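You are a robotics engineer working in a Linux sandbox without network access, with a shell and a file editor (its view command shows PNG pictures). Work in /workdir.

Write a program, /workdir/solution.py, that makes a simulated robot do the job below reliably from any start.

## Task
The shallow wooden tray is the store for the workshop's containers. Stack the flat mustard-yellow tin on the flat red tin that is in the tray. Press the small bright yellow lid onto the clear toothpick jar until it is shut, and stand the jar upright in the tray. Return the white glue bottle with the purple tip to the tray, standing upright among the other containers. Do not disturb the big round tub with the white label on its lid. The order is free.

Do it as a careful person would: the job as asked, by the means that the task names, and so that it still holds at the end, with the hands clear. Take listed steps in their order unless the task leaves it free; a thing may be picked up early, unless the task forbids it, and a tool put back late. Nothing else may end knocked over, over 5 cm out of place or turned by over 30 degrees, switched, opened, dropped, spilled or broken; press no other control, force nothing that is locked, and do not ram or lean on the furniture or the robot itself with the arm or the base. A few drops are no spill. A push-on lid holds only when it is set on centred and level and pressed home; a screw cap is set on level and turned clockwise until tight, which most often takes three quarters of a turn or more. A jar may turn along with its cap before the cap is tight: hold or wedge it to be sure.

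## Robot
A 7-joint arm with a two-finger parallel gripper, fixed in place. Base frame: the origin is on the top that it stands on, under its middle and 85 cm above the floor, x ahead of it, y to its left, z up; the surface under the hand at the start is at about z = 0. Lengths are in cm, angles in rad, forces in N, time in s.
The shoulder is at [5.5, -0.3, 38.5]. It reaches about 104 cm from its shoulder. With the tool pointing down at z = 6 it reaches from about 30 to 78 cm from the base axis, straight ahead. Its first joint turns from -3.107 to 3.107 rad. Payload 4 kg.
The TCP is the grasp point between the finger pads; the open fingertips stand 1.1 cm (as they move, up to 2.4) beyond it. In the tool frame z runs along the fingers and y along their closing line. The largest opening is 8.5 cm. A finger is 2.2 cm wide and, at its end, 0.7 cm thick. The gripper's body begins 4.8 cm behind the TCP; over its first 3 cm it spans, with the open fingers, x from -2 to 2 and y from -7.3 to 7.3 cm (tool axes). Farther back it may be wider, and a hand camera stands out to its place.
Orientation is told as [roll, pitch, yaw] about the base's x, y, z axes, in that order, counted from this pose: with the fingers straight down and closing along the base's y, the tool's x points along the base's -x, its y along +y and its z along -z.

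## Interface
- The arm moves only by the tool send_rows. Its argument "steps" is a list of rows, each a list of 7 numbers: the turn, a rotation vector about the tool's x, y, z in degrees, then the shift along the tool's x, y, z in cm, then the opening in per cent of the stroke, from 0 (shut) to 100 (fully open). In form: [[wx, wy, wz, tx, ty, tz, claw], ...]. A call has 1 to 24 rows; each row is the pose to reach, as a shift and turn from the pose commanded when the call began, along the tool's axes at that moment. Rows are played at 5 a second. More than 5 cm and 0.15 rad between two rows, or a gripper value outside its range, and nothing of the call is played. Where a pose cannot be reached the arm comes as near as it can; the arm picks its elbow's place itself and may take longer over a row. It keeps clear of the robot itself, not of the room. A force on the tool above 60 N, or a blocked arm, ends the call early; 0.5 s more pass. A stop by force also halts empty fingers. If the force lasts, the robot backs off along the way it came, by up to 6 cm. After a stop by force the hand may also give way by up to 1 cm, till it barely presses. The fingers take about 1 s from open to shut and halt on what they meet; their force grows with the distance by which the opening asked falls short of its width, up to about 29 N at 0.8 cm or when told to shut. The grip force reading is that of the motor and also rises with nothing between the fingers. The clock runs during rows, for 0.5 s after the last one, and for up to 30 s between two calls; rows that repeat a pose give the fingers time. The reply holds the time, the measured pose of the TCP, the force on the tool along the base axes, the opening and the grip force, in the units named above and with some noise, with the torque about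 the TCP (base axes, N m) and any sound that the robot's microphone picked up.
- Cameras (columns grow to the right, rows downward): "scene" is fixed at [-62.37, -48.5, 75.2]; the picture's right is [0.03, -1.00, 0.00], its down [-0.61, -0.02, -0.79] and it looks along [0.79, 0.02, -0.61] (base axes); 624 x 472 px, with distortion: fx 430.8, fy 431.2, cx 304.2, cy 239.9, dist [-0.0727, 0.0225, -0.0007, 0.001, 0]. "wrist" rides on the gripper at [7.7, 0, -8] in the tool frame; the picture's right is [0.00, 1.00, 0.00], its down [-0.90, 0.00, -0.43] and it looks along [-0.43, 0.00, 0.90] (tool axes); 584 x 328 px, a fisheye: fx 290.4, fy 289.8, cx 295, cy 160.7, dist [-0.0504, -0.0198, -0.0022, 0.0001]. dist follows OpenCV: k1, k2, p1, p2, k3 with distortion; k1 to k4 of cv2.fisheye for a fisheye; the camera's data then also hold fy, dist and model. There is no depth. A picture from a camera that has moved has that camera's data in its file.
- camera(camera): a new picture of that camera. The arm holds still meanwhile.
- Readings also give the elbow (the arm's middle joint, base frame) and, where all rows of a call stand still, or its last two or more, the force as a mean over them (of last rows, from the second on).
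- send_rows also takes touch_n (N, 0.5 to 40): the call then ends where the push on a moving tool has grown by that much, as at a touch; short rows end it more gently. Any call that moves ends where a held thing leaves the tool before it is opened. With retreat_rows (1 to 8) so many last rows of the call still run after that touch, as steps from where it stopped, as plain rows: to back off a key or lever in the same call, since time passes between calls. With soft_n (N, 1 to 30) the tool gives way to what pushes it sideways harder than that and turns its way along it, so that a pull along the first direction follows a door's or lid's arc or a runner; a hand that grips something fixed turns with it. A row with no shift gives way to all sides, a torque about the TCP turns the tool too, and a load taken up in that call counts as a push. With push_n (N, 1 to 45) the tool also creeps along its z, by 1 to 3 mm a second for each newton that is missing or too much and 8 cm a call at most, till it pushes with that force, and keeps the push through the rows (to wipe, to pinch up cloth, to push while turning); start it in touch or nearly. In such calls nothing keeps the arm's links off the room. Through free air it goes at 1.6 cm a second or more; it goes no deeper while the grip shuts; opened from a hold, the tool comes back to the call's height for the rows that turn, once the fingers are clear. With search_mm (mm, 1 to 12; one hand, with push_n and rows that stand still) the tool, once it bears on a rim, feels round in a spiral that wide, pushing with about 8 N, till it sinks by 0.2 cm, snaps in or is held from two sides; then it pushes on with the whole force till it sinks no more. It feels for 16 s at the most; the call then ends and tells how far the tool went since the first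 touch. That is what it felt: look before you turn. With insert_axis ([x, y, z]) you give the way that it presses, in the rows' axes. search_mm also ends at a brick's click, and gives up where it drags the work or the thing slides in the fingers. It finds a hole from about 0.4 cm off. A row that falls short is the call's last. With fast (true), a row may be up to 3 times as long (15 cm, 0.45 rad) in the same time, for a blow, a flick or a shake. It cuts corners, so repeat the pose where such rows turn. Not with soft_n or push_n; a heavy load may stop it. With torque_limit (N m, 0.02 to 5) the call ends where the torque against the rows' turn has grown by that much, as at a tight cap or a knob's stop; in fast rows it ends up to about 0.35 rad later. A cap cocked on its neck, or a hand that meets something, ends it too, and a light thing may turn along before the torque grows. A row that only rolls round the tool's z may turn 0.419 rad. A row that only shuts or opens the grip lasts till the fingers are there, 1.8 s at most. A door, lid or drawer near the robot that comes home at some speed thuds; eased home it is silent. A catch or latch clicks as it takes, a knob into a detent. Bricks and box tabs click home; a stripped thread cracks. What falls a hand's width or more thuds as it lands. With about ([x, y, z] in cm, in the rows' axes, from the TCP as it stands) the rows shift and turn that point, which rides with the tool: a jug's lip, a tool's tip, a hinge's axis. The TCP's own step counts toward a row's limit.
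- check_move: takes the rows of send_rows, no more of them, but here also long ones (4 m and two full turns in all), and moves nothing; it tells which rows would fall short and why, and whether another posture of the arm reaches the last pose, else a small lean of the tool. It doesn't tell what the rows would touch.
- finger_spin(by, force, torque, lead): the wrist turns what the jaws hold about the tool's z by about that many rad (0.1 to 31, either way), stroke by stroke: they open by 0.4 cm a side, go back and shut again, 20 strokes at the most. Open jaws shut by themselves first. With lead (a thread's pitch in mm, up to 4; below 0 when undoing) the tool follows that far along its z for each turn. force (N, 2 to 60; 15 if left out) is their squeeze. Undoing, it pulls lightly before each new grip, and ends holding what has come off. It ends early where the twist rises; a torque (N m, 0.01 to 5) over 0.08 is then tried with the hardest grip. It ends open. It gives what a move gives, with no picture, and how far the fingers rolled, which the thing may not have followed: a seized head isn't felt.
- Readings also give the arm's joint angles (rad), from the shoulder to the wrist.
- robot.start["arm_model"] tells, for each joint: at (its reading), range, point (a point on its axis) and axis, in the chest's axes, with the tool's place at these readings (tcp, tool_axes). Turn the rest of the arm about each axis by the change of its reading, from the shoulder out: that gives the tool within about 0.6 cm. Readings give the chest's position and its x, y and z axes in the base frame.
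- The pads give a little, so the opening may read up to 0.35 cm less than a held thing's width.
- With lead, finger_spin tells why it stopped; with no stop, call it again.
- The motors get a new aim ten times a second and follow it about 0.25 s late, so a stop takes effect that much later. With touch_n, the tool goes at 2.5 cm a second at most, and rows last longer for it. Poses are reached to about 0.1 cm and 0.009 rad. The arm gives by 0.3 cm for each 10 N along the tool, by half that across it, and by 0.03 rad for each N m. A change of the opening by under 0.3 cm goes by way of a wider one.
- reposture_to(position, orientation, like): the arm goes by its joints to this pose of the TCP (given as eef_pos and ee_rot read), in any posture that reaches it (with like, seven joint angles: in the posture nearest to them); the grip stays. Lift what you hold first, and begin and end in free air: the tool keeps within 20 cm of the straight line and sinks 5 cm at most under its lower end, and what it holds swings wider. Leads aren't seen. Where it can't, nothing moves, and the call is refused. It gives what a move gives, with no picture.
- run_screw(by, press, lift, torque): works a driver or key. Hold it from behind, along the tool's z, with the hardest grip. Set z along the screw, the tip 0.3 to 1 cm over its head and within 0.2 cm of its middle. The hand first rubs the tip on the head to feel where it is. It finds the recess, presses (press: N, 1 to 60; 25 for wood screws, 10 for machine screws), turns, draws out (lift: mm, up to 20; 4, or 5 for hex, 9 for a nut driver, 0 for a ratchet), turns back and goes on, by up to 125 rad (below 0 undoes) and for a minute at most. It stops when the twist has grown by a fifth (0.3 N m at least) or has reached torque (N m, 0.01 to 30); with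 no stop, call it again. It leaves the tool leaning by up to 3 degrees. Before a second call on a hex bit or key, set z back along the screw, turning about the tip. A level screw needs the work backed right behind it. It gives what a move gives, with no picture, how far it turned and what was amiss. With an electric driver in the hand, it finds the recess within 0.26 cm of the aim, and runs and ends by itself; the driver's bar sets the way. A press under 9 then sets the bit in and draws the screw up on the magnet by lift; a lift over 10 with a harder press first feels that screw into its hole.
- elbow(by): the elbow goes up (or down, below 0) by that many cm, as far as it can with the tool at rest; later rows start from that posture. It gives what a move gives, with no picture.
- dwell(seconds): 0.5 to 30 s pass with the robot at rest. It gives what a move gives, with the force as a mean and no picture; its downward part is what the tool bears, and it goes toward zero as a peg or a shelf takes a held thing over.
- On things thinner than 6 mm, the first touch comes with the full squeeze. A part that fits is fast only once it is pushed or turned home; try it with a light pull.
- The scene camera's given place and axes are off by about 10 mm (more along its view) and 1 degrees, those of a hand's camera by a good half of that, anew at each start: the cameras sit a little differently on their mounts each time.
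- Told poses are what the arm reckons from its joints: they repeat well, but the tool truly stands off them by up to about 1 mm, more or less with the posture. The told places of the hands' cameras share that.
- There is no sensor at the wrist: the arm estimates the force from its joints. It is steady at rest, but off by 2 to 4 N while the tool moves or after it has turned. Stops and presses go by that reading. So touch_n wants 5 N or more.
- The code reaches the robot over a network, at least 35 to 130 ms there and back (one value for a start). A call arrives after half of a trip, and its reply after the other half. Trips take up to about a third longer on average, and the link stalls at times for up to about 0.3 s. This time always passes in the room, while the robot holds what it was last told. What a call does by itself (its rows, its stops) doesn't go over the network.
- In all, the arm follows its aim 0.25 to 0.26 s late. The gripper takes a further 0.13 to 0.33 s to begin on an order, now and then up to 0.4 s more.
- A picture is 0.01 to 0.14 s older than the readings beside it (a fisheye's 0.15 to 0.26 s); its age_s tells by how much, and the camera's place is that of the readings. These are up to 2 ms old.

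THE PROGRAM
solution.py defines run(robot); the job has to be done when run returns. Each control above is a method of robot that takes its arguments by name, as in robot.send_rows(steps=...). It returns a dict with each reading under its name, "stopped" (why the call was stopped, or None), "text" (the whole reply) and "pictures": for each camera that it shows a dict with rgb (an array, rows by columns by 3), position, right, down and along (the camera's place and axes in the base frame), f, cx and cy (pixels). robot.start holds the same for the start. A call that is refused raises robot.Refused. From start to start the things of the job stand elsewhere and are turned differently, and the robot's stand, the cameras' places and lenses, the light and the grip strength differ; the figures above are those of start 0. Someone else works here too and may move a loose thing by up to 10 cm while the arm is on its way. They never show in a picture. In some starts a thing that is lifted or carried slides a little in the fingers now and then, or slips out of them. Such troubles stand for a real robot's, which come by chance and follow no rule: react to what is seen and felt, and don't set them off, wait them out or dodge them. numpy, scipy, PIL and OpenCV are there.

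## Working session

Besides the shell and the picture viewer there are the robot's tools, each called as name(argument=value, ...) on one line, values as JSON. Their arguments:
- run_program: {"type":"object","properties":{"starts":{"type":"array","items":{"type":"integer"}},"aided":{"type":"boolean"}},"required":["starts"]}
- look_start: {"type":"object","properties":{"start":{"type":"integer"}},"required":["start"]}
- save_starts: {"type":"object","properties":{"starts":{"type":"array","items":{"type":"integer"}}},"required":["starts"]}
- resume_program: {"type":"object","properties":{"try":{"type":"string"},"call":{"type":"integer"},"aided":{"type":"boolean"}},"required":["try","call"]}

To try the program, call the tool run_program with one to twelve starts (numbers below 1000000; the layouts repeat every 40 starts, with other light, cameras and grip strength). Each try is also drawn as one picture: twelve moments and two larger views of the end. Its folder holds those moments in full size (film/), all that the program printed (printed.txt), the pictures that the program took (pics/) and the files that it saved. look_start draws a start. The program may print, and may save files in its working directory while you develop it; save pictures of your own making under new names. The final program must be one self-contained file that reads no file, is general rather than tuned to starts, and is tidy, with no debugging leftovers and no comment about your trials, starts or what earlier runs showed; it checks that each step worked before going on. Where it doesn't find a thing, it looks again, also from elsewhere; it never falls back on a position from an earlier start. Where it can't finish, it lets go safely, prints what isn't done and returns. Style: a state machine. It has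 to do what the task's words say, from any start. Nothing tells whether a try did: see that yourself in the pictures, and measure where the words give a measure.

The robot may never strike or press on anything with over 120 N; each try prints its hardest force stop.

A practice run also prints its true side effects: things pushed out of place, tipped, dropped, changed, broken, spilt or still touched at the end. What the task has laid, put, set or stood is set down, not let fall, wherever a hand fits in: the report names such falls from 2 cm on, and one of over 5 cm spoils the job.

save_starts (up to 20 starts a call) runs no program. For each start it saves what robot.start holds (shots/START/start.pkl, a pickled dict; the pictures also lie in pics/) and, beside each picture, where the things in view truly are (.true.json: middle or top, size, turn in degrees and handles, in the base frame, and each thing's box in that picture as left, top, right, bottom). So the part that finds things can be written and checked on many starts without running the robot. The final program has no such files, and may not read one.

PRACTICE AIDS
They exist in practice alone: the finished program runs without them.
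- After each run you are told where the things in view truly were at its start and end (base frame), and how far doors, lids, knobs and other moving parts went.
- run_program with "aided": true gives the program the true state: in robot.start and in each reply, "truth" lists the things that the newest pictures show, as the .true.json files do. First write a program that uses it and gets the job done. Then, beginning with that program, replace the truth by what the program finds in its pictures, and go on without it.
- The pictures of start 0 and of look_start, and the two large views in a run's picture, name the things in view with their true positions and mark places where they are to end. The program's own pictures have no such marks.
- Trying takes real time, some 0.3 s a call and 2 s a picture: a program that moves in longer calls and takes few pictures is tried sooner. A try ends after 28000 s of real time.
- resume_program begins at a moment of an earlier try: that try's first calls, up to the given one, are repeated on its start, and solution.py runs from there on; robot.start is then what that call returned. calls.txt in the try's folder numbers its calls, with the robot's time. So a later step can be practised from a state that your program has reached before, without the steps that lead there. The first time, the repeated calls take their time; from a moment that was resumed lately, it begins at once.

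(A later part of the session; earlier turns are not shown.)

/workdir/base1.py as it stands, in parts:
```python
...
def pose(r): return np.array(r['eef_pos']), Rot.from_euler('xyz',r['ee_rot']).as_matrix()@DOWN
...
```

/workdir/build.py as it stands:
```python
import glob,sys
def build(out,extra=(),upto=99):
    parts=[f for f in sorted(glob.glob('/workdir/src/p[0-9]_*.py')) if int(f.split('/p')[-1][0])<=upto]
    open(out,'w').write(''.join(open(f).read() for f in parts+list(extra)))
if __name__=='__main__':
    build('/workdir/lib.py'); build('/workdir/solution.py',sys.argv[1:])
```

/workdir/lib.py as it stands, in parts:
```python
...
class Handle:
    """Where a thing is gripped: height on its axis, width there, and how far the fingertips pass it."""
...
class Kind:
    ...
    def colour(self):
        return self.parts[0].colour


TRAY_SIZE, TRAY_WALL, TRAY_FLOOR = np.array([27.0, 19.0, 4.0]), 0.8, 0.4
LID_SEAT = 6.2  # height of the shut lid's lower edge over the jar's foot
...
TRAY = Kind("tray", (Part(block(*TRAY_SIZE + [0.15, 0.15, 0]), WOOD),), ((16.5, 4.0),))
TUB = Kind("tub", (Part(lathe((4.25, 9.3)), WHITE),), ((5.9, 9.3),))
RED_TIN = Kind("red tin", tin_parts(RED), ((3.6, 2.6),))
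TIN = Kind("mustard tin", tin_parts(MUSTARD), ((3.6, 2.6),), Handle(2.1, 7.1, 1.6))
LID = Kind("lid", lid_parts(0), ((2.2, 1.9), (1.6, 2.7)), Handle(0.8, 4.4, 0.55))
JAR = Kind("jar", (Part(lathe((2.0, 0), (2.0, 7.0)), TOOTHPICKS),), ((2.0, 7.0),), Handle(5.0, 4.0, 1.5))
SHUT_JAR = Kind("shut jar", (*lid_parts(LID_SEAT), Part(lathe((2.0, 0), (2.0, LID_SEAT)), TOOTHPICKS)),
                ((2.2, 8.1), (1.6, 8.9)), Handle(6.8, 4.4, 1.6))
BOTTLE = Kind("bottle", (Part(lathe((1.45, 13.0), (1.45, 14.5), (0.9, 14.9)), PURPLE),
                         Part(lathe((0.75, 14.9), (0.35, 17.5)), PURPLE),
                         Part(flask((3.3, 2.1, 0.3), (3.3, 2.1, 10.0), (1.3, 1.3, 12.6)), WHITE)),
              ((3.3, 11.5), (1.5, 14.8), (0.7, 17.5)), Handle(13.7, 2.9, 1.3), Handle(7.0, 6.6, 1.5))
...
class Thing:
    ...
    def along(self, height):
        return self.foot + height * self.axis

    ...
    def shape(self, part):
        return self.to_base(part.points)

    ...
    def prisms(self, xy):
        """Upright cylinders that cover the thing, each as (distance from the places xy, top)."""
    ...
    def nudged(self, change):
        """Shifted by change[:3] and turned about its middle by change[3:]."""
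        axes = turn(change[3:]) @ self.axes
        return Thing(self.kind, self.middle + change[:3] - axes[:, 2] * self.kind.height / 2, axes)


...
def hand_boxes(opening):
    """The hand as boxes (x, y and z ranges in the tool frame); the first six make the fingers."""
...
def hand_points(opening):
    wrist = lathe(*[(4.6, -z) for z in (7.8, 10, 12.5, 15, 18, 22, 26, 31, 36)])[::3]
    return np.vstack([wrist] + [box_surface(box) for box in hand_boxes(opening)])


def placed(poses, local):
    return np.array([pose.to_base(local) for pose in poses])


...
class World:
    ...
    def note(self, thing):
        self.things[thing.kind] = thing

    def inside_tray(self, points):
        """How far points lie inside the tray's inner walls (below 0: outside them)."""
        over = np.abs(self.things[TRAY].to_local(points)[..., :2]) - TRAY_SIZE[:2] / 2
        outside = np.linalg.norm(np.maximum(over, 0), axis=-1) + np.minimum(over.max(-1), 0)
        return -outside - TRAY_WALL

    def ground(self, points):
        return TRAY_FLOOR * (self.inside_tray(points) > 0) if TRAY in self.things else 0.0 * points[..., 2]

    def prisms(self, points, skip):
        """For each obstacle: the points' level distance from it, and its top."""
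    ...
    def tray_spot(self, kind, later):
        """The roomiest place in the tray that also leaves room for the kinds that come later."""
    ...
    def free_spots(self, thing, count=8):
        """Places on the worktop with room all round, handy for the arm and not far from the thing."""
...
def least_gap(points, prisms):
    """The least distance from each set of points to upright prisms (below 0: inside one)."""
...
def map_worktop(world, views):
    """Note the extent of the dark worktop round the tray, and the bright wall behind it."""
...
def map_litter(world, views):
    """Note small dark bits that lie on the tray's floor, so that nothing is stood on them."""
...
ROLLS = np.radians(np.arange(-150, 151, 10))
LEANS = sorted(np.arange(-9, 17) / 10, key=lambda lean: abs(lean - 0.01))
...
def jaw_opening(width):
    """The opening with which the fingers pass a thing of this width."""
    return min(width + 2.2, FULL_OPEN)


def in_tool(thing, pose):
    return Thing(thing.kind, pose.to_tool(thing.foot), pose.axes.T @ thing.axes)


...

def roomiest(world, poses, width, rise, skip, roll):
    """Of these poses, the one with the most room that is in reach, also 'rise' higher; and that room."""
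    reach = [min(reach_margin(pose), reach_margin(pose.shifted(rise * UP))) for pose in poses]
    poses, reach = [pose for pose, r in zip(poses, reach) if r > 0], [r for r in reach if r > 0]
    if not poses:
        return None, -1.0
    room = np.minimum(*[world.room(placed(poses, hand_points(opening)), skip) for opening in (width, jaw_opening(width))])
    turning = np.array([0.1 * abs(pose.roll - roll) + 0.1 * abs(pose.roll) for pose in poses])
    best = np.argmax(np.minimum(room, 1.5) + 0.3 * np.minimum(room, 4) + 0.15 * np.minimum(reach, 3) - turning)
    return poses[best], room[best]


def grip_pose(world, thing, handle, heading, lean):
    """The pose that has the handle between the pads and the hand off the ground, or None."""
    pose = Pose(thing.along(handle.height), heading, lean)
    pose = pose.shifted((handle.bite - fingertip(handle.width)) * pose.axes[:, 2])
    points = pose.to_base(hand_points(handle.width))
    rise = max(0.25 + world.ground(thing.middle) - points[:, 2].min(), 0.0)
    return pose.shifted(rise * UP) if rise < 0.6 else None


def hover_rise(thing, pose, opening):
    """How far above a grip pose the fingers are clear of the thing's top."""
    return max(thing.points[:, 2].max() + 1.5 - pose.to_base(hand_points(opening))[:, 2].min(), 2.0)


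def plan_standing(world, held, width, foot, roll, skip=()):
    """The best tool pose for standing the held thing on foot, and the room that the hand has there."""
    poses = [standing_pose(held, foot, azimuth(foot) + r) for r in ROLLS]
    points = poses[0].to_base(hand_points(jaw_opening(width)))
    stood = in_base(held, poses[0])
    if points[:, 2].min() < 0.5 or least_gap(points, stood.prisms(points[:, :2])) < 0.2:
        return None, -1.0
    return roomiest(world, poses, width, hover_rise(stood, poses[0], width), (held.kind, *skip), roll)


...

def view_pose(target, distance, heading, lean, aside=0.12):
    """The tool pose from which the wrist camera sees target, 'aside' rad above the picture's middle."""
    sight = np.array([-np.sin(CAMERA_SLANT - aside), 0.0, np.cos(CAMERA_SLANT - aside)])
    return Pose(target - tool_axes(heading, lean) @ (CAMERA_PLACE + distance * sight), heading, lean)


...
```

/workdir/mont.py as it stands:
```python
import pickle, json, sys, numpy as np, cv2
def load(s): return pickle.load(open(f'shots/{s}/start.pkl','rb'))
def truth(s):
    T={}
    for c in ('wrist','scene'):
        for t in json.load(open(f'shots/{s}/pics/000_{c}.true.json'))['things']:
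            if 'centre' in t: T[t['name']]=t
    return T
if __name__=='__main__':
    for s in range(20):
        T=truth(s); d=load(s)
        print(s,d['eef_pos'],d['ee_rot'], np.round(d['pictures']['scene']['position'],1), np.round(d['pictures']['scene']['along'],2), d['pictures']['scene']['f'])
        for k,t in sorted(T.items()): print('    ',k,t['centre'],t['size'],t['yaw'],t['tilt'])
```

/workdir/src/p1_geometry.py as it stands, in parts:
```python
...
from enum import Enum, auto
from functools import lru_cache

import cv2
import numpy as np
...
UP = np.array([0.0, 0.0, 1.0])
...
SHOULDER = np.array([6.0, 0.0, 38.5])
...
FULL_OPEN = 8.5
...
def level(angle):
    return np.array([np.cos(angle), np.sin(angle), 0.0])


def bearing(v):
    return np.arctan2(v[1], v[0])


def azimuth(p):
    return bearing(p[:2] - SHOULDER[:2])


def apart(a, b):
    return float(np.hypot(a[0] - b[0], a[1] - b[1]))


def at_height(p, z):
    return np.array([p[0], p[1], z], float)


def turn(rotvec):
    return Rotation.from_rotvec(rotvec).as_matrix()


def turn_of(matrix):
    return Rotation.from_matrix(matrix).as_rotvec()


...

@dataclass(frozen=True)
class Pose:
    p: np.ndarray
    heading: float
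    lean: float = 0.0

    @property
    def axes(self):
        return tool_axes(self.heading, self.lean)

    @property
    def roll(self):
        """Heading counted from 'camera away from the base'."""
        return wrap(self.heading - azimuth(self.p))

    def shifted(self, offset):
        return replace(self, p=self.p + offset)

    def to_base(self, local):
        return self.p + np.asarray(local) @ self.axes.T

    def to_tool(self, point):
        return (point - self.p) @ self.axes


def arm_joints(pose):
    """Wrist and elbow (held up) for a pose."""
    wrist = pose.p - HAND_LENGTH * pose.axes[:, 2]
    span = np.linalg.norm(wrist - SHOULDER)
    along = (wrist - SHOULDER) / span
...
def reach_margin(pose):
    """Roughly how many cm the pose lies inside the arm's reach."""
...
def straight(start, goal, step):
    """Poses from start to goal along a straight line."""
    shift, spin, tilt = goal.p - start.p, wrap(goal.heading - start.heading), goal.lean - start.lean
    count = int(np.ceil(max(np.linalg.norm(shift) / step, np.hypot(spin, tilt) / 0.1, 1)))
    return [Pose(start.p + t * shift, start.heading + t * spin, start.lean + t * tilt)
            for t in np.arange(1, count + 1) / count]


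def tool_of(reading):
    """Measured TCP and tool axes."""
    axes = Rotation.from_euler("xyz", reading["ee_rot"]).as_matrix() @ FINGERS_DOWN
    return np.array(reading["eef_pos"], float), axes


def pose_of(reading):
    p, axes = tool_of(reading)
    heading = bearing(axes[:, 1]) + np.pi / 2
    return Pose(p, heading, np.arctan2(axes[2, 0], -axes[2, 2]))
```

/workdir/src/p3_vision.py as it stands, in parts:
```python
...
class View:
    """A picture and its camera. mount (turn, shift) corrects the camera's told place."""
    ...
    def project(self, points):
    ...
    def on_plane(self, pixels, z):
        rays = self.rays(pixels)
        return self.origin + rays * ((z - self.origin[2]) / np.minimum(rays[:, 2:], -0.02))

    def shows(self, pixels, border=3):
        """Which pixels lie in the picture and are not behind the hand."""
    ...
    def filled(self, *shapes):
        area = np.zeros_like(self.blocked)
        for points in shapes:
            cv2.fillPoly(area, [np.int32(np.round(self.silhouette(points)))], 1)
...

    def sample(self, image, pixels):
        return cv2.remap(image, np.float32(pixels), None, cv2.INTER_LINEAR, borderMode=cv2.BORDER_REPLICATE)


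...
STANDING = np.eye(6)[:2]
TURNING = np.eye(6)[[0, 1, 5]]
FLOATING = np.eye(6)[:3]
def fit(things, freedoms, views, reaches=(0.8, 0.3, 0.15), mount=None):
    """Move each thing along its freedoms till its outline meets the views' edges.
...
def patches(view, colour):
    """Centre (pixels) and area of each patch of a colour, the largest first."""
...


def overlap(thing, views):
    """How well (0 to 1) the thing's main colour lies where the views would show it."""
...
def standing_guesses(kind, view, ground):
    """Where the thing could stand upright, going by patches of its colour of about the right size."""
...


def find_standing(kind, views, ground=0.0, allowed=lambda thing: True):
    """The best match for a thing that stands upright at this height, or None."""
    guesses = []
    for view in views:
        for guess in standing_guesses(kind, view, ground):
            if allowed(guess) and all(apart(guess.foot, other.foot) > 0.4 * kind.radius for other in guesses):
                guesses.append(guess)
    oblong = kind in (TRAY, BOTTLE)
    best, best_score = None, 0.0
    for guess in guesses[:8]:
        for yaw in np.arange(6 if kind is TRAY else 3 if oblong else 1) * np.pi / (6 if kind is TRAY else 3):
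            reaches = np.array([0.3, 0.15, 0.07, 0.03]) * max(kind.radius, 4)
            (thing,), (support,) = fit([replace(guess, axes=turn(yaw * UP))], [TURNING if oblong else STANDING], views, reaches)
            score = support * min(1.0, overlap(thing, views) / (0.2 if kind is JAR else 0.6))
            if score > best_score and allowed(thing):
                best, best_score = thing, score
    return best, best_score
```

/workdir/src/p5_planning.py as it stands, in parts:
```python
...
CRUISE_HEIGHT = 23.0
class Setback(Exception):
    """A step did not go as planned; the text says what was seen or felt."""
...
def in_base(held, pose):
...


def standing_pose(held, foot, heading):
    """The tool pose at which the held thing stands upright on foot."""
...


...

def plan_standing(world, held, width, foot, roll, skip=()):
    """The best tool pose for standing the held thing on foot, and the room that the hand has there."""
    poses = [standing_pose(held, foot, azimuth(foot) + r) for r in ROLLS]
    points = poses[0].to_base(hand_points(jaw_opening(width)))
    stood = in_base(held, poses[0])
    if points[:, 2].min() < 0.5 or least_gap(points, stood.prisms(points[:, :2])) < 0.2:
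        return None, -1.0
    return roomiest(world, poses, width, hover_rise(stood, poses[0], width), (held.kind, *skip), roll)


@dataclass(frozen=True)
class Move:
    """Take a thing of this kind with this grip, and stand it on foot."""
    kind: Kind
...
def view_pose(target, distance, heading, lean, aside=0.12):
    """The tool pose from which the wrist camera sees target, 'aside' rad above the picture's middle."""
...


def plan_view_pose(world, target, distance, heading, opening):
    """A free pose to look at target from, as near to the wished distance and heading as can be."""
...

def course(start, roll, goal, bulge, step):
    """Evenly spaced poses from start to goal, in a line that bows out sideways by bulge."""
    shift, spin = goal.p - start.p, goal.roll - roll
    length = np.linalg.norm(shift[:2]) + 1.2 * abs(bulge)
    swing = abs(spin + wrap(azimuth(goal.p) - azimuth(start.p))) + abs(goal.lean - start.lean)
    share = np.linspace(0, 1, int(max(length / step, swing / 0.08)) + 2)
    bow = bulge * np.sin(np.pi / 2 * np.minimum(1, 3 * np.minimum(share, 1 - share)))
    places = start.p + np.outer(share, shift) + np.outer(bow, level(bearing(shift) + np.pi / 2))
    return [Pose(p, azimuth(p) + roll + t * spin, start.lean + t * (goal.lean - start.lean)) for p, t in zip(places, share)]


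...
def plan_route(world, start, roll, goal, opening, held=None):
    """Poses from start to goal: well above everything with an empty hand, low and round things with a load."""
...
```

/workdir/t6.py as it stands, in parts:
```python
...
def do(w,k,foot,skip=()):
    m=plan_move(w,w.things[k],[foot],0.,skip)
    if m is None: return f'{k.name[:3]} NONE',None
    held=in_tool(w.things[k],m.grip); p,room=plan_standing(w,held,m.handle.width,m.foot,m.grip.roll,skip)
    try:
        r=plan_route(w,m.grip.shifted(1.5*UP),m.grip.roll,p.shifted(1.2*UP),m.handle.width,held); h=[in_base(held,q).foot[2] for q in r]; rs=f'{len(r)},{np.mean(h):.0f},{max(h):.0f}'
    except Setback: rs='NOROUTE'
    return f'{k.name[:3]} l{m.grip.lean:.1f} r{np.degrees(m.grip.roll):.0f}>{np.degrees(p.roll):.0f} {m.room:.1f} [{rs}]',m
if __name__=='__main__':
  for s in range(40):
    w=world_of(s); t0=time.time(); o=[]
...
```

```bash
cd /workdir && python - <<'E'
s=open('src/p5_planning.py').read()
a=s.index("def roomiest"); b=s.index("def grip_pose")
s=s[:a]+'''def roomiest(world, poses, width, rise, skip, roll):
    """The pose with the best mix of room, spare reach (also 'rise' higher) and little turning; and its cost."""
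    reach = np.array([min(reach_margin(pose), reach_margin(pose.shifted(rise * UP))) for pose in poses])
    poses, reach = [pose for pose, margin in zip(poses, reach) if margin > 0], reach[reach > 0]
    if not poses:
        return None, np.inf
    room = np.minimum(*[world.room(placed(poses, hand_points(opening)), skip) for opening in (width, jaw_opening(width))])
    turning = np.array([abs(pose.roll - roll) + abs(pose.roll) for pose in poses])
    cost = (np.interp(room, [0.15, 0.7, 1.5, 4.0], [3.0, 0.8, 0.3, 0.0]) + np.interp(reach, [0, 1.5], [0.2, 0.0])
            + 0.05 * turning + np.where(room < 0.15, np.inf, 0.0))
    return (poses[np.argmin(cost)], cost.min()) if np.isfinite(cost.min()) else (None, np.inf)


'''+s[b:]
s=s.replace('''and the room that the hand has there."""''','''and its cost."""''').replace('''< 0.2:
        return None, -1.0''','''< 0.2:
        return None, np.inf''')
a=s.index("@dataclass(frozen=True)\nclass Move"); b=s.index("def view_pose")
s=s[:a]+'''@dataclass(frozen=True)
class Move:
    """Take a thing of this kind with this grip, and stand it on foot."""
    kind: Kind
    handle: Handle
    grip: Pose
    foot: np.ndarray


def plan_move(world, thing, feet, roll, skip=()):
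    """The best way to stand the thing on one of these feet, or None."""
    handle = thing.kind.lying_handle if thing.tilt > 0.6 and thing.kind.lying_handle else thing.kind.handle
    fans = [azimuth(thing.middle) + ROLLS] if thing.tilt < 0.05 else [[bearing(thing.axis) + side] for side in (0, np.pi)]
    best, best_cost = None, np.inf
    for lean, headings in product(LEANS, fans):
        poses = [pose for pose in (grip_pose(world, thing, handle, heading, lean) for heading in headings) if pose]
        if not poses or abs(lean) >= best_cost:
            continue
        grip, grip_cost = roomiest(world, poses, handle.width, hover_rise(thing, poses[0], handle.width), (thing.kind,), roll)
        for order, foot in enumerate(feet):
            cost = abs(lean) + grip_cost + 0.1 * order
            if cost < best_cost:
                cost += plan_standing(world, in_tool(thing, grip), handle.width, foot, grip.roll, skip)[1]
            if cost < best_cost:
                best, best_cost = Move(thing.kind, handle, grip, foot), cost
    return best


'''+s[b:]
open('src/p5_planning.py','w').write(s)
s=open('src/p1_geometry.py').read()
s=s.replace("from functools import lru_cache\n","from functools import lru_cache\nfrom itertools import product\n")
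open('src/p1_geometry.py','w').write(s)
s=open('src/p2_things.py').read()
s=s.replace("Handle(2.1, 7.1, 1.6)","Handle(2.1, 7.1, 1.2)")
open('src/p2_things.py','w').write(s)
s=open('t6.py').read()
s=s.replace("{m.room:.1f}","{room:.1f}").replace("range(40)","(0,1,4,9,19,23,27,30,36,38)")
open('t6.py','w').write(s)
E
python -c "import build; build.build('lib.py')"; python t6.py
```

```text
0|mus l0.0 r0>-40 0.8 [17,4,6]|lid l0.1 r0>0 0.0 [40,4,8]|shu l0.0 r0>30 0.3 [36,3,5]|bot l0.8 r0>0 0.0 [33,3,9] R95|2.0
1|mus l-0.1 r10>-40 0.8 [17,4,6]|lid l0.0 r0>0 0.1 [40,4,8]|shu l-0.1 r0>30 0.3 [36,3,5]|bot l0.2 r0>0 0.0 [26,3,5] R77|2.0
4|mus l-0.1 r-20>-40 0.8 [17,4,6]|lid l0.0 r0>0 0.0 [40,4,8]|shu l0.0 r0>30 0.3 [36,3,5]|bot l0.6 r0>0 0.0 [40,2,5] R92|1.8
9|mus l-0.1 r10>-40 0.8 [17,4,6]|lid l0.0 r40>0 0.2 [40,4,8]|shu l-0.1 r0>30 0.3 [36,3,5]|bot l0.3 r0>0 0.0 [25,4,9] R81|2.1
19|mus l0.0 r0>-40 0.8 [17,4,6]|lid l0.2 r0>30 0.1 [32,6,8]|shu l0.0 r0>30 0.3 [36,3,5]|bot l0.4 r0>0 0.0 [23,4,9] R83|2.1
23|mus l-0.1 r10>-50 0.9 [17,4,6]|lid l0.0 r0>0 0.0 [40,4,8]|shu l0.0 r0>30 0.3 [36,3,5]|bot l0.5 r0>0 0.0 [36,3,9] R85|1.9
27|mus l-0.1 r-20>-40 0.8 [17,4,6]|lid l0.0 r0>0 0.0 [40,4,8]|shu l0.0 r0>30 0.3 [36,3,5]|bot l0.8 r0>0 0.0 [37,2,5] R98|1.9
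30|mus l-0.1 r10>-40 0.8 [17,4,6]|lid l0.3 r20>91 0.1 [41,3,8]|shu l-0.1 r0>30 0.3 [36,3,5]|bot l0.2 r0>0 0.0 [24,4,9] R77|2.3
36|mus l0.0 r-10>-40 0.8 [17,4,6]|lid l0.3 r10>61 0.1 [41,4,8]|shu l0.0 r0>30 0.3 [36,3,5]|bot l0.4 r0>0 0.0 [23,4,9] R81|2.2
38|mus l0.0 r-10>-40 0.8 [17,4,6]|lid l0.1 r0>0 0.0 [40,4,8]|shu l0.0 r0>30 0.3 [36,3,5]|bot l1.0 r0>0 0.0 [35,3,9] R99|1.9
```

```bash
cd /workdir && python - <<'E'
s=open('src/p5_planning.py').read()
a=s.index("def plan_standing"); b=s.index("@dataclass(frozen=True)\nclass Move")
s=s[:a]+'''def plan_standing(world, held, width, foot, roll, skip=()):
    """The best tool pose for standing the held thing on foot, and its cost."""
    poses = [standing_pose(held, foot, azimuth(foot) + r) for r in ROLLS]
    stood, opened = in_base(held, poses[0]), poses[0].to_base(hand_points(jaw_opening(width)))
    short = max(0.2 + world.ground(foot) - poses[0].to_base(hand_points(width))[:, 2].min(), 0.0)
    if short > 1.2 or least_gap(opened, stood.prisms(opened[:, :2])) < 0.2:
        return None, np.inf
    poses = [pose.shifted(short * UP) for pose in poses]
    pose, cost = roomiest(world, poses, width, hover_rise(stood, poses[0], width), (held.kind, *skip), roll)
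    return pose, cost + short


'''+s[b:]
s=s.replace('''def course(start''','''def plan_preview(world, target, final, held, width):
    """A pose near the final one, turned alike, from which target is seen past the held thing; or None."""
    for distance in np.arange(12.0, 26.0):
        pose = view_pose(target, distance, final.heading, final.lean, aside=0.25)
        points = pose.to_base(np.vstack([hand_points(width), held.points]))
        if pose.p[2] > final.p[2] + 1.2 and reach_margin(pose) > 0 and world.room(points, (held.kind,)) > 1.2:
            return pose
    return None


def course(start''')
open('src/p5_planning.py','w').write(s)

s=open('src/p3_vision.py').read()
a=s.index("def find_standing")
s=s[:a]+'''def refit(thing, freedom, views, reach=1.0):
    """The thing fitted to the views, and how well (0 to 1) it then matches them."""
    (thing,), (support,) = fit([thing], [freedom], views, reach * np.array([1.0, 0.5, 0.25, 0.12]))
    return thing, support * min(1.0, overlap(thing, views) / (0.2 if thing.kind is JAR else 0.6))


def find_standing(kind, views, ground=0.0, allowed=lambda thing: True):
    """The best match for a thing that stands upright at this height, and how good it is."""
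    guesses = []
    for view in views:
        for guess in standing_guesses(kind, view, ground):
            if allowed(guess) and all(apart(guess.foot, other.foot) > 0.4 * kind.radius for other in guesses):
                guesses.append(guess)
    yaws = np.linspace(0, np.pi, {TRAY: 6, BOTTLE: 3}.get(kind, 1), endpoint=False)
    fits = [refit(replace(guess, axes=turn(yaw * UP)), sliding(kind), views, max(0.3 * kind.radius, 1.2))
            for guess in guesses[:8] for yaw in yaws]
    return best_of(match for match in fits if allowed(match[0]))


def sliding(kind):
    return TURNING if kind in (TRAY, BOTTLE) else STANDING


def best_of(matches):
    return max(matches, key=lambda match: match[1], default=(None, 0.0))
'''
s=s.replace('''    def sample(self, image''','''    def past(self, shapes):
        """This view without the parts that these shapes cover."""
        view = copy(self)
        view.blocked = self.blocked | cv2.dilate(self.filled(*shapes), np.ones((7, 7)))
        return view

    def sample(self, image''')
open('src/p3_vision.py','w').write(s)
s=open('src/p1_geometry.py').read()
s="from collections import Counter\nfrom copy import copy\n"+s
open('src/p1_geometry.py','w').write(s)
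E
cat > src/p6_arm.py <<'E'


# ---------------------------------------------------------------------------
# The arm, its fingers and its cameras
# ---------------------------------------------------------------------------

class Arm:
    def __init__(self, robot):
        self.robot = robot
        self.reading = robot.start
        self.aim = tool_of(robot.start)[1]  # the tool axes last commanded; rows are counted along them
        self.claw = 100.0
        self.mount = np.zeros(6)
        self.sounds = []

    @property
    def pose(self):
        return pose_of(self.reading)

    @property
    def roll(self):
        """The pose's roll, on the side to which the last joint is wound."""
        roll, joint = self.pose.roll, self.reading["joint angles"][6]
        return roll + 2 * np.pi * np.sign(joint) * (abs(roll - joint) > np.pi)

    @property
    def width(self):
        return float(np.clip(round(self.reading["gripper_width"], 1), 0.0, FULL_OPEN))

    def send(self, rows, **options):
        try:
            self.reading = self.robot.send_rows(steps=[[*map(float, row), self.claw] for row in rows], **options)
        except self.robot.Refused as refusal:
            raise Setback(f"a move was refused: {refusal}")
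        self.sounds.append(str(self.reading.get("heard") or ""))
        axes = tool_of(self.reading)[1]
        if self.reading["stopped"] or np.linalg.norm(turn_of(self.aim @ axes.T)) > 0.02:
            self.aim = axes
        return self.reading["stopped"]

    def follow(self, poses, touch=None):
        """Go through the poses. With touch (N), stop at such a push and return True."""
        poses = list(poses) + ([] if touch else 2 * [poses[-1]])
        for first in range(0, len(poses), 24):
            batch, (p, axes), aim = poses[first:first + 24], tool_of(self.reading), self.aim
            rows = [[*np.degrees(turn_of(aim.T @ pose.axes @ axes.T @ aim)), *(pose.p - p) @ aim] for pose in batch]
            self.aim = batch[-1].axes @ axes.T @ aim
            stopped = self.send(rows, **({"touch_n": touch} if touch else {}))
            if stopped and touch and "touch" in stopped:
                return True
            if stopped:
                raise Setback(stopped)
            if np.linalg.norm(self.pose.p - batch[-1].p) > 1.0:
                raise Setback("the arm fell short of a pose")
        return False

    def slide(self, goal, step=2.0, touch=None):
        return self.follow(straight(self.pose, goal, step), touch)

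    def settle(self, goal, tolerance=0.04):
        """Go to a nearby pose and take out what the arm is off by."""
        for _ in range(4):
            p, axes = tool_of(self.reading)
            if np.linalg.norm(p - goal.p) < tolerance and np.linalg.norm(turn_of(axes @ goal.axes.T)) < 0.006:
                return
            self.slide(goal)

    def rise(self, height):
        """Go up by this much, drawing in or out a little where the reach asks for it."""
        start = self.pose
        goals = [start.shifted(height * UP + out * level(azimuth(start.p))) for out in (0, -0.5, 0.5, -1, 1, -2, 2, -4, 4)]
        self.slide(next((goal for goal in goals if reach_margin(goal) > -0.2), goals[0]), step=1.5)

    def grip(self, opening):
        self.claw = 100.0 * opening / FULL_OPEN
        self.send(np.zeros((3, 6)))

    def wait(self, seconds):
        self.reading = self.robot.dwell(seconds=seconds)

    def look(self):
        return self.wrist_view(self.robot.camera(camera="wrist")["pictures"]["wrist"])

    def look_from_afar(self):
        return View(self.robot.camera(camera="scene")["pictures"]["scene"], np.zeros(6))

    def wrist_view(self, picture):
        p, axes = tool_of(self.reading)
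        fingers = [p + np.array(list(product(*box))) @ axes.T for box in hand_boxes(self.width)[:6]]
        return View(picture, self.mount).past(fingers)
E
cat > src/p7_job.py <<'E'


# ---------------------------------------------------------------------------
# The job, as a state machine
# ---------------------------------------------------------------------------

class State(Enum):
    SURVEY = auto()    # find the tray and the things, and calibrate the wrist camera
    CHOOSE = auto()    # pick the next move
    APPROACH = auto()  # look closely, and bring the open fingers round the thing
    GRASP = auto()     # shut the fingers, lift, and see that it has come along
    CARRY = auto()     # take it to just over its place, and see that both are as expected
    SET_DOWN = auto()  # lower it till it touches, and let go
    PRESS = auto()     # press the lid home
    INSPECT = auto()   # see where and how the thing now stands
    RECOVER = auto()   # after a setback: free the hand safely
    REVIEW = auto()    # look over the finished tray
    LEAVE = auto()     # take the hand away and report
    DONE = auto()


STEPS = {TIN: "the mustard tin is not stacked on the red tin",
         LID: "the lid is not shut on the jar",
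         SHUT_JAR: "the shut jar does not stand in the tray",
         BOTTLE: "the glue bottle does not stand in the tray"}
MOST_TRIES = 10
GOOD_MATCH = 0.6
TOUCH, PRESS_FORCE = 6.0, 14.0


class Job:
    def __init__(self, robot):
        self.arm = Arm(robot)
        self.world = World()
        self.things = self.world.things
        self.tries = Counter()
        self.subject = None  # the kind of thing being worked on
        self.move = None
        self.held = None     # the thing in the fingers, in the tool frame
        self.held_seen = None
        self.final = None    # the tool pose at which the held thing stands on its place

    def run(self):
        state = State.SURVEY
        while state is not State.DONE:
            try:
                state = getattr(self, state.name.lower())()
            except Setback as setback:
                print(f"{state.name.lower()}: {setback}")
                self.tries["setbacks"] += 1
                state = State.RECOVER if state is not State.LEAVE else State.DONE
        for kind in self.pending():
            print(f"Not done: {STEPS[kind]}.")

    # -- What is done, and what belongs where --------------------------------

    def pending(self):
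        return [kind for kind in STEPS if not self.is_done(kind)]

    def is_done(self, kind):
        thing = self.things.get(kind)
        if kind is LID:
            return SHUT_JAR in self.things
        if thing is None or not thing.upright or (self.held and self.held.kind is kind):
            return False
        if kind is TIN:
            return RED_TIN in self.things and np.linalg.norm(thing.foot - self.things[RED_TIN].along(RED_TIN.height)) < 0.8
        return self.world.inside_tray(thing.foot) > 1.8 and abs(thing.foot[2] - TRAY_FLOOR) < 0.3

    def destination(self, kind):
        """Where the thing's foot belongs, or None."""
        if kind in BASES:
            base = self.things.get(BASES[kind])
            return base.along(base.kind.height) if base and base.upright else None
        return self.world.tray_spot(kind, [other for other in (SHUT_JAR, BOTTLE) if other is not kind and not self.is_done(other)])

    # -- Moving and looking --------------------------------------------------

    def travel(self, goal):
        arm = self.arm
        arm.follow(plan_route(self.world, arm.pose, arm.roll, goal, arm.width, self.held))

    def look_at(self, target, distance, heading):
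        self.travel(plan_view_pose(self.world, target, distance, heading, self.arm.width))
        return self.arm.look()

    def recognise(self, kind, views):
        """The thing as these views show it, or None."""
        known = self.things.get(kind)
        matches = []
        if known and known.upright:
            matches.append(refit(known, sliding(kind), views))
        if best_of(matches)[1] < 0.8:
            matches += [find_standing(kind, views, height, allowed) for height, allowed in self.supports(kind)]
        thing, match = best_of(matches)
        return thing if match > GOOD_MATCH else None

    def supports(self, kind):
        """The heights on which a thing may stand, each with a test of whether it is over that support."""
        world = self.world
        yield TRAY_FLOOR, lambda thing: world.inside_tray(thing.foot) > 0
        if kind not in (TUB, RED_TIN):
            yield 0.0, lambda thing: world.inside_tray(thing.foot) < -TRAY_WALL
        base = self.things.get(BASES.get(kind))
        if base:
            yield base.along(base.kind.height)[2], lambda thing: apart(thing.foot, base.foot) < base.kind.radius

    def notice_changes(self, view):
        """Follow loose things that this view shows to stand elsewhere than they did."""
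        for kind, thing in list(self.things.items()):
            if (kind.handle and kind is not self.subject and thing.upright and thing.foot[2] == 0
                    and view.shows(view.project(thing.mark), 15)[0]):
                seen = self.recognise(kind, [view])
                if seen and 1.0 < apart(seen.foot, thing.foot) < 14:
                    print(f"The {kind.name} stands {apart(seen.foot, thing.foot):.0f} cm from where it was.")
                    self.world.note(seen)

    def examine(self, kind, place):
        """Look closely from two sides for the thing near this place, and note it if it is there."""
        heading = azimuth(place) + np.clip(self.arm.roll, -1.2, 1.2)
        views = [self.look_at(place, 24, heading),
                 self.look_at(place, 19, heading - 1.1 * np.sign(self.arm.roll + 1e-3))]
        thing = self.recognise(kind, views)
        if thing:
            self.world.note(thing)
            self.notice_changes(views[0])
        return thing

    def search(self, kind):
        """Look for the thing from high over its last place and over the worktop, and examine what may be it."""
        tray, known = self.things[TRAY], self.things.pop(kind, None)
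        places = [tray.to_base([u, v, 0]) for u, v in ((0, 0), (0, 26), (0, -26), (12, 0), (-12, 0))]
        examined = []
        for place in ([at_height(known.middle, 0)] if known else []) + places:
            try:
                view = self.look_at(place, 42, self.arm.pose.heading)
                for spot in self.sightings(kind, view):
                    if all(apart(spot, other) > 4 for other in examined):
                        examined.append(spot)
                        if self.examine(kind, spot):
                            return True
            except Setback as setback:
                print(f"search: {setback}")
        return False

    def sightings(self, kind, view):
        """Places where the view shows something of the thing's colour."""
        thing, match = best_of(find_standing(kind, [view], height, allowed) for height, allowed in self.supports(kind))
        spots = [thing.mark] if match > 0.3 else []
        if kind is not JAR:
            spots += [view.on_plane(centre, 2.0)[0] for centre, _ in patches(view, kind.colour)[:2]]
        return [spot for spot in spots if apart(spot, SHOULDER) < 105]

    def held_now(self, view):
        """The held thing in the tool frame, moved by as much as the view shows it to have slid."""
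        pose = self.arm.pose
        before = in_base(self.held_seen, pose)
        thing, match = refit(before, FLOATING, [view], 0.4)
        if match > GOOD_MATCH and np.linalg.norm(thing.foot - before.foot) < 0.1:
            return self.held
        in_plane = np.vstack([FLOATING, np.append(np.zeros(3), pose.axes[:, 1])])
        starts = [before.nudged(np.append(pose.axes @ [x, 0, z], np.zeros(3))) for x in (0, -0.8, 0.8) for z in (0, -0.8, 0.8)]
        thing, match = best_of(refit(start, in_plane, [view], 0.8) for start in starts)
        if match < 0.4:
            raise Setback(f"the {before.kind.name} is not seen in the fingers as it was")
        thing = in_tool(thing, pose)
        return Thing(thing.kind, self.held.foot + thing.foot - self.held_seen.foot, thing.axes @ self.held_seen.axes.T @ self.held.axes)

    # -- States --------------------------------------------------------------

    def survey(self):
        arm, world = self.arm, self.world
        self.tries["surveys"] += 1
        tray, match = best_of(find_standing(TRAY, [view]) for view in (arm.look_from_afar(), arm.look()))
        if match < 0.25:
            arm.slide(replace(arm.pose.shifted(3 * UP), heading=arm.pose.heading - 0.8 * np.sign(arm.roll)))
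            raise Setback("the tray is not in sight")

        side = np.sign(arm.roll)
        centre = tray.along(TRAY.height)
        over_tray = replace(arm.pose, p=at_height(centre, max(arm.pose.p[2], 30.0)))
        arm.follow(course(arm.pose, arm.roll, replace(over_tray, heading=azimuth(centre) + np.clip(arm.roll, -2.6, 2.6)), 0, 3.0))
        views = [self.look_at(centre, 42, azimuth(centre) + side * roll) for roll in (1.5, 0.0, -1.5)]
        tray, _ = find_standing(TRAY, views, allowed=lambda thing: apart(thing.foot, centre) < 12)
        if tray is None:
            raise Setback("the tray is not seen from above")
        (tray,), _ = fit([tray], [TURNING], views, (2.0, 1.0, 0.5, 0.25), arm.mount)
        world.note(tray)
        map_worktop(world, views)
        for kind in (TUB, RED_TIN, TIN, LID, JAR, BOTTLE):
            thing = self.recognise(kind, views) or next(filter(None, (self.recognise(kind, [view]) for view in views)), None)
            if thing:
                world.note(thing)
        for kind in (BOTTLE, TUB, RED_TIN, TIN, LID, JAR):
            if kind not in self.things:
                self.search(kind)
        if TUB not in self.things or RED_TIN not in self.things:
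            raise Setback("the containers in the tray are not seen")

        red = self.things[RED_TIN].mark
        views += [self.look_at(red, 22, azimuth(red) + side * roll) for roll in (-1.4, 0.0, 1.4)]
        kinds = [kind for kind in (TRAY, RED_TIN, TUB, TIN, LID) if kind in self.things and self.things[kind].upright]
        things, _ = fit([self.things[kind] for kind in kinds], [sliding(kind) for kind in kinds], views, (0.8, 0.4, 0.2, 0.12), arm.mount)
        for thing in things:
            world.note(thing)
        map_litter(world, views)
        self.tries["surveyed"] = 1
        return State.CHOOSE

    def choose(self):
        for kind in self.pending():
            if self.tries[kind] >= MOST_TRIES or (kind is SHUT_JAR and kind not in self.things):
                continue
            self.tries[kind] += 1
            missing = [needed for needed in (kind, BASES.get(kind)) if needed and needed not in self.things]
            if missing:
                self.tries[kind] += 3
                self.subject = missing[0]
                return State.INSPECT
            self.move = self.plan(self.things[kind])
            if self.move:
                self.subject = self.move.kind
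                return State.APPROACH
            print(f"choose: no way is found to move the {kind.name}")
        return State.REVIEW

    def plan(self, thing):
        """Straight to its place if that can be; else to a handier place first; else a neighbour out of its way."""
        world, roll, foot = self.world, self.arm.roll, self.destination(thing.kind)
        if foot is None:
            return None
        move = plan_move(world, thing, [foot], roll, (JAR,) if thing.kind is LID else ()) if thing.upright else None
        loose = [other for other in self.things.values() if other.kind.handle and other.kind is not JAR]
        for other in sorted(loose, key=lambda other: apart(other.middle, thing.middle)):
            if move is None and apart(other.middle, thing.middle) < 16:
                move = plan_move(world, other, world.free_spots(other), roll)
        return move

    def approach(self):
        arm, move = self.arm, self.move
        believed, opening = self.things[move.kind], jaw_opening(move.handle.width)
        arm.grip(opening)

        def check(views, allowance):
            thing = self.recognise(move.kind, views)
            if thing is None:
                raise Setback(f"the {move.kind.name} is not seen where it was")
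            self.world.note(thing)
            shift = thing.along(move.handle.height) - believed.along(move.handle.height)
            if np.linalg.norm(shift) > allowance:
                raise Setback(f"the {move.kind.name} is {np.linalg.norm(shift):.1f} cm from where it was")
            return move.grip.shifted(shift)

        view = self.look_at(believed.mark, 24, move.grip.heading)
        self.notice_changes(view)
        grip = check([view], 1.5)
        rise = hover_rise(believed, move.grip, opening)
        steep = view_pose(self.things[move.kind].mark, 14, grip.heading, grip.lean, aside=0.25)
        if move.kind is LID and reach_margin(steep) > 0 and self.world.room(steep.to_base(hand_points(opening))) > 1:
            self.travel(steep)
            grip = check([arm.look()], 1.8)
            self.travel(grip.shifted(rise * UP))
            if self.recognise(LID, [arm.look()]) is None:
                raise Setback("the lid is not seen where it was")
        else:
            self.travel(grip.shifted(rise * UP))
            grip = check([arm.look()], 1.8)
        arm.settle(grip.shifted(rise * UP), 0.1)
        if arm.slide(grip, step=0.5, touch=TOUCH + 2):
            raise Setback(f"the fingers met something on the way down to the {move.kind.name}")
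        arm.settle(grip, 0.06)
        return State.GRASP

    def grasp(self):
        arm, move = self.arm, self.move
        thing = self.things[move.kind]
        seen, match = refit(thing, STANDING, [arm.look()], 0.6)
        if match < 0.4 or apart(seen.foot, thing.foot) > 0.6:
            raise Setback(f"the {move.kind.name} is not between the fingers")
        arm.grip(0.0)
        if abs(arm.width - move.handle.width) > 0.6:
            raise Setback(f"the fingers shut to {arm.width} cm on the {move.kind.name}")
        arm.wait(0.5)
        pose, held = arm.pose, in_tool(thing, arm.pose)
        self.held = replace(held, foot=held.foot - [0, held.along(move.handle.height)[1], 0])
        self.held_seen = in_tool(refit(in_base(self.held, pose), FLOATING, [arm.look()], 0.5)[0], pose)
        arm.slide(pose.shifted(1.5 * UP), step=0.5)
        return State.CARRY

    def carry(self):
        arm, world, move = self.arm, self.world, self.move
        base = self.things.get(BASES.get(move.kind))
        if base and apart(base.foot, move.foot) > base.kind.radius:
            base = None
        skip = (JAR,) if base and move.kind is LID else ()
        self.final, _ = plan_standing(world, self.held, move.handle.width, move.foot, arm.roll, skip)
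        if self.final is None:
            raise Setback(f"there is no room to set the {move.kind.name} down")

        preview = base and plan_preview(world, base.along(0.7 * base.kind.height), self.final, self.held, arm.width)
        self.travel(preview or self.final.shifted(1.2 * UP))
        view = arm.look()
        held = self.held_now(view)
        if held is not self.held:
            print(f"The {move.kind.name} has slid by {np.linalg.norm(held.middle - self.held.middle):.1f} cm in the fingers.")
            self.held_seen = Thing(held.kind, self.held_seen.foot + held.foot - self.held.foot, held.axes)
            self.held = held
            if base and move.kind is LID:
                raise Setback("the lid needs a fresh grip")
            return State.CARRY
        if not base:
            return State.SET_DOWN

        carried = in_base(self.held, arm.pose)
        seen = self.recognise(base.kind, [view.past([carried.shape(part) for part in carried.kind.parts])])
        if seen is None:
            del self.things[base.kind]
            raise Setback(f"the {base.kind.name} is not seen where it was")
        world.note(seen)
        self.move = replace(move, foot=seen.along(seen.kind.height))
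        if apart(seen.foot, base.foot) > 1.0:
            return State.CARRY
        self.final = self.final.shifted(self.move.foot - move.foot)
        self.travel(self.final.shifted(1.2 * UP))
        return State.PRESS if move.kind is LID else State.SET_DOWN

    def set_down(self):
        arm, final = self.arm, self.final
        arm.settle(final.shifted(1.2 * UP), 0.06)
        touched = arm.slide(final.shifted(-1.0 * UP), step=0.2, touch=TOUCH)
        if not touched or arm.pose.p[2] > final.p[2] + 0.6:
            raise Setback(f"the {self.held.kind.name} did not touch down at the expected height")
        self.let_go(Thing(self.held.kind, self.move.foot, self.yaw_of_held()))
        return State.INSPECT

    def yaw_of_held(self):
        return turn(bearing(in_base(self.held, self.arm.pose).axes[:, 0]) * UP)

    def let_go(self, thing):
        arm, opening = self.arm, jaw_opening(self.arm.width)
        self.world.note(thing)
        self.held = None
        arm.grip(opening)
        arm.rise(hover_rise(thing, arm.pose, opening))

    def press(self):
        arm, jar = self.arm, self.things[JAR]
        seated = self.final.shifted((LID_SEAT - JAR.height) * UP)
        ahead, across = level(seated.heading), level(seated.heading + np.pi / 2)
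        for x, y in PROBES:
            aim = seated.shifted(x * ahead + y * across)
            arm.settle(aim.shifted(1.4 * UP), 0.025)
            arm.sounds.clear()
            arm.slide(aim.shifted(-0.6 * UP), step=0.15, touch=PRESS_FORCE)
            if arm.pose.p[2] < seated.p[2] + 0.25 or "snap" in " ".join(arm.sounds):
                del self.things[JAR], self.things[LID]
                self.subject = SHUT_JAR
                self.let_go(Thing(SHUT_JAR, jar.foot))
                return State.INSPECT
            arm.slide(aim.shifted(1.4 * UP), step=0.5)
            if self.held_now(arm.look()) is not self.held:
                break
        raise Setback("the lid does not go onto the jar")

    def inspect(self):
        kind = self.subject
        known = self.things.get(kind)
        if not (known and self.examine(kind, known.mark)) and not self.search(kind):
            print(f"inspect: the {kind.name} is not found")
        return State.CHOOSE

    def recover(self):
        arm = self.arm
        if self.tries["setbacks"] > 40 or (self.tries["surveys"] > 5 and not self.tries["surveyed"]):
            return State.LEAVE
        if not self.tries["surveyed"]:
            return State.SURVEY
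        if self.held and arm.width > 1.0:
            carried = in_base(self.held, arm.pose)
            for foot in self.world.free_spots(carried):
                if plan_standing(self.world, self.held, arm.width, foot, arm.roll)[0]:
                    self.move = replace(self.move, foot=foot)
                    return State.CARRY
            return State.LEAVE
        if self.held:
            fallen = in_base(self.held, arm.pose)
            self.world.note(Thing(fallen.kind, at_height(fallen.foot, self.world.ground(fallen.foot))))
            self.held = None
            arm.wait(2.0)
        elif self.move:
            arm.grip(max(arm.width, jaw_opening(self.move.handle.width)))
        arm.rise(float(np.clip(CRUISE_HEIGHT - arm.pose.p[2], 0.5, 10)))
        return State.INSPECT

    def review(self):
        return State.LEAVE

    def leave(self):
        arm = self.arm
        if self.held:
            arm.slide(replace(arm.pose, p=at_height(arm.pose.p, 1.0)), step=0.3, touch=TOUCH)
            self.let_go(in_base(self.held, arm.pose))
        arm.rise(max(30.0 - arm.pose.p[2], 0.5))
        return State.DONE


BASES = {TIN: RED_TIN, LID: JAR}
PROBES = [(0, 0), (0.13, 0), (-0.13, 0), (0, 0.13), (0, -0.13)]


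def run(robot):
    Job(robot).run()
E
cat > src/dev.py <<'E'


# ---- development harness (not part of the final program) ----
import pickle as _pk, builtins as _b, time as _time
_LOG=open('log.txt','w'); _SHOTS=[]; _TRUTH={}; _CUR={}
np.set_printoptions(precision=2,suppress=True,linewidth=220)
_NAMES={'parts tray':TRAY,'wood filler tub':TUB,'stain tin':RED_TIN,'wax tin':TIN,'toothpick jar':JAR,'toothpick jar lid':LID,'glue bottle':BOTTLE}
def log(*a): _b.print(*a,file=_LOG,flush=True)
def print(*a): log('!!',*a); _b.print(*a)
def _truth(r):
    for t in r.get('truth',[]):
        if 'centre' in t and t['name'] in _NAMES: _TRUTH[_NAMES[t['name']]]=t
class _Robot:
    def __init__(s,r): s.r=r; s.start=r.start; s.Refused=r.Refused; s.n=0; s.last=r.start; _truth(r.start)
    def send_rows(s,**k):
        r=s.last=s.r.send_rows(**k); s.n+=1
        log(f"   #{s.n} t{r['clock']:.0f} n{len(k['steps'])} tch{k.get('touch_n')} p{np.array(r['eef_pos'])} l{pose_of(r).lean:.2f} r{pose_of(r).roll:.2f} F{r['ft_force']} w{r['gripper_width']} q{np.array(r['joint angles'])}",r.get('heard') or '',(r['stopped'] or '')[:90]); return r
    def dwell(s,**k): s.n+=1; s.last=s.r.dwell(**k); return s.last
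    def camera(s,**k):
        r=s.r.camera(**k); s.n+=1; _truth(r); j=_CUR['job']
        t=_TRUTH.get(JAR if j.subject is SHUT_JAR else j.subject)
        log(f"   #{s.n} pic{len(_SHOTS)}",*( [t['centre'],'tilt',t['tilt']] if t else []))
        _SHOTS.append(dict(state=_CUR['state'],subject=j.subject and j.subject.name,camera=k['camera'],picture=r['pictures'][k['camera']],truth=r.get('truth'),reading={a:s.last[a] for a in('eef_pos','ee_rot','gripper_width','joint angles')},mount=j.arm.mount.copy(),
            things={a.name:(b.foot,b.axes) for a,b in j.things.items()},held=j.held and (j.held.kind.name,j.held.foot,j.held.axes,j.held_seen and (j.held_seen.foot,j.held_seen.axes)))); return r
def _wrap(name):
    f=getattr(Job,name)
    def g(self):
        _CUR['state']=name; log(name.upper(),self.subject and self.subject.name)
        r=f(self)
        if name in('survey','inspect','approach','carry'):
            o=[]
            for k,t in self.things.items():
                if name=='survey' or k is self.subject and name!='carry' or name=='carry' and k is BASES.get(self.subject):
                    T=_TRUTH.get(JAR if k is SHUT_JAR else k)
                    o.append(f"{k.name} {t.foot} tilt{t.tilt:.2f}"+(f" err{(t.along(3.5) if k is SHUT_JAR else t.middle)[:2]-T['centre'][:2]}" if T else ''))
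            log('  =',*o)
            if name=='survey': log('  mount',np.degrees(self.arm.mount[:3]),self.arm.mount[3:])
        return r
    setattr(Job,name,g)
for _s in State:
    if _s is not State.DONE: _wrap(_s.name.lower())
_rec=Job.recognise
def _recognise(self,kind,views):
    t=_rec(self,kind,views)
    if t is None or kind is self.subject or kind is BASES.get(self.subject): log('      rec',kind.name,len(views),None if t is None else (t.foot,round(float(t.tilt),2),round(float(refit(t,STANDING,views,0.2)[1]),2)))
    return t
Job.recognise=_recognise
def run(robot):
    j=_CUR['job']=Job(_Robot(robot))
    try: j.run()
    finally: _pk.dump(_SHOTS,open('shots.pkl','wb')); log('END',[k.name for k in j.pending()],_time.process_time())
E
python build.py src/dev.py && python -c "import lib"; cat runs/006_start122/calls.txt | head -30; grep -rh "stopped" runs/005_start2/*.txt runs/006_start42/*.txt | head -5
```

```text
1 1.1 s send_rows
2 3.1 s send_rows
3 5.1 s send_rows
4 7.5 s send_rows
5 8.9 s send_rows
6 10.9 s send_rows
7 12.8 s send_rows
8 14.9 s send_rows
9 18.3 s send_rows
10 18.4 s camera
11 19.2 s send_rows
12 19.9 s send_rows
13 20.7 s send_rows
14 21.5 s send_rows
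15 21.6 s camera
16 22.3 s send_rows
17 23.1 s send_rows
18 23.9 s send_rows
19 23.9 s camera
20 24.7 s send_rows
21 25.5 s send_rows
22 26.3 s send_rows
23 27.0 s send_rows
24 27.1 s camera
25 28.1 s send_rows
26 28.1 s camera
at [ 13.97 -45.55   5.06] err [-0.03 -0.05  0.97] stopped in row 7: the force on the tool changed by as much as was asked; the commanded pose now lies on the row's line, as far along as the tool got F [-1.2, -1.8, 0.5] w 7.07 22.7 t 21.9 {}
stopped in row 7: the force on the tool changed by as much as was asked; the commanded pose now lies on the row's line, as far along as the tool got
at [ 15.94 -28.     9.18] err [0.08 0.04 2.63] stopped in row 9: the force on the tool changed by as much as was asked; the commanded pose now lies on the row's line, as far along as the tool got F [-1.4, 3.1, 0.1] w 4.4 22.9 t 45.5 {}
stopped in row 9: the force on the tool changed by as much as was asked; the commanded pose now lies on the row's line, as far along as the tool got
```

```bash
cd /workdir && sed -i 's/if stopped and touch and "touch" in stopped:/if stopped and touch and "left the tool" not in stopped:/' src/p6_arm.py && python build.py src/dev.py
```

```text
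(no output)
```

run_program(starts=[2], aided=true)

```text
start 2: the program ran to its end; ended at 287 s after 178 calls; force stops 0; side effects: none; picture: runs/008_start2/film.png
truly, at the start (base frame, cm): wax tin middle [0.0, -28.0, 1.2], turned -90.0 degrees; stain tin middle [14.0, -45.5, 1.6], turned -90.0 degrees; toothpick jar middle [16.0, -28.0, 3.5], turned -90.0 degrees; parts tray top [7.0, -50.0, 0.4], turned -90.0 degrees; glue bottle middle [12.3, -87.9, 8.8], turned 147.0 degrees; wood filler tub middle [0.5, -47.5, 4.8], turned -90.0 degrees; lid middle [0.5, -47.5, 9.2], turned -90.0 degrees; stain tin lid middle [14.0, -45.5, 2.5], turned -90.0 degrees; parts tray middle [7.0, -50.0, 2.0], turned -90.0 degrees; toothpick jar lid middle [17.0, -73.0, 1.4], turned -90.0 degrees; wax tin lid middle [0.0, -28.0, 2.2], turned -90.0 degrees
truly, at the end (base frame, cm): wax tin middle [14.0, -45.6, 4.2], turned -28.0 degrees; stain tin middle [14.0, -45.5, 1.6], turned -90.0 degrees; toothpick jar middle [16.0, -28.0, 3.5], turned -90.0 degrees; parts tray top [7.0, -50.0, 0.4], turned -90.0 degrees; glue bottle middle [13.2, -54.1, 9.1], turned 151.0 degrees; wood filler tub middle [0.5, -47.5, 4.8], turned -90.0 degrees; lid middle [0.5, -47.5, 9.2], turned -90.0 degrees; wax tin lid middle [14.0, -45.6, 5.1], turned -28.0 degrees; stain tin lid middle [14.0, -45.5, 2.5], turned -90.0 degrees; parts tray middle [7.0, -50.0, 2.0], turned -90.0 degrees; toothpick jar lid middle [17.0, -73.0, 1.4], turned -90.0 degrees
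The mustard tin has slid by 0.2 cm in the fingers.
approach: the lid is not seen where it was
approach: the lid is not seen where it was
approach: the lid is not seen where it was
approach: the lid is not seen where it was
approach: the lid is not seen where it was
approach: the lid is not seen where it was
approach: the lid is not seen where it was
approach: the lid is not seen where it was
approach: the lid is not seen where it was
approach: the lid is not seen where it was
The bottle has slid by 0.8 cm in the fingers.
carry: there is no room to set the bottle down
Not done: the lid is not shut on the jar.
Not done: the shut jar does not stand in the tray.
Not done: the glue bottle does not stand in the tray.
```

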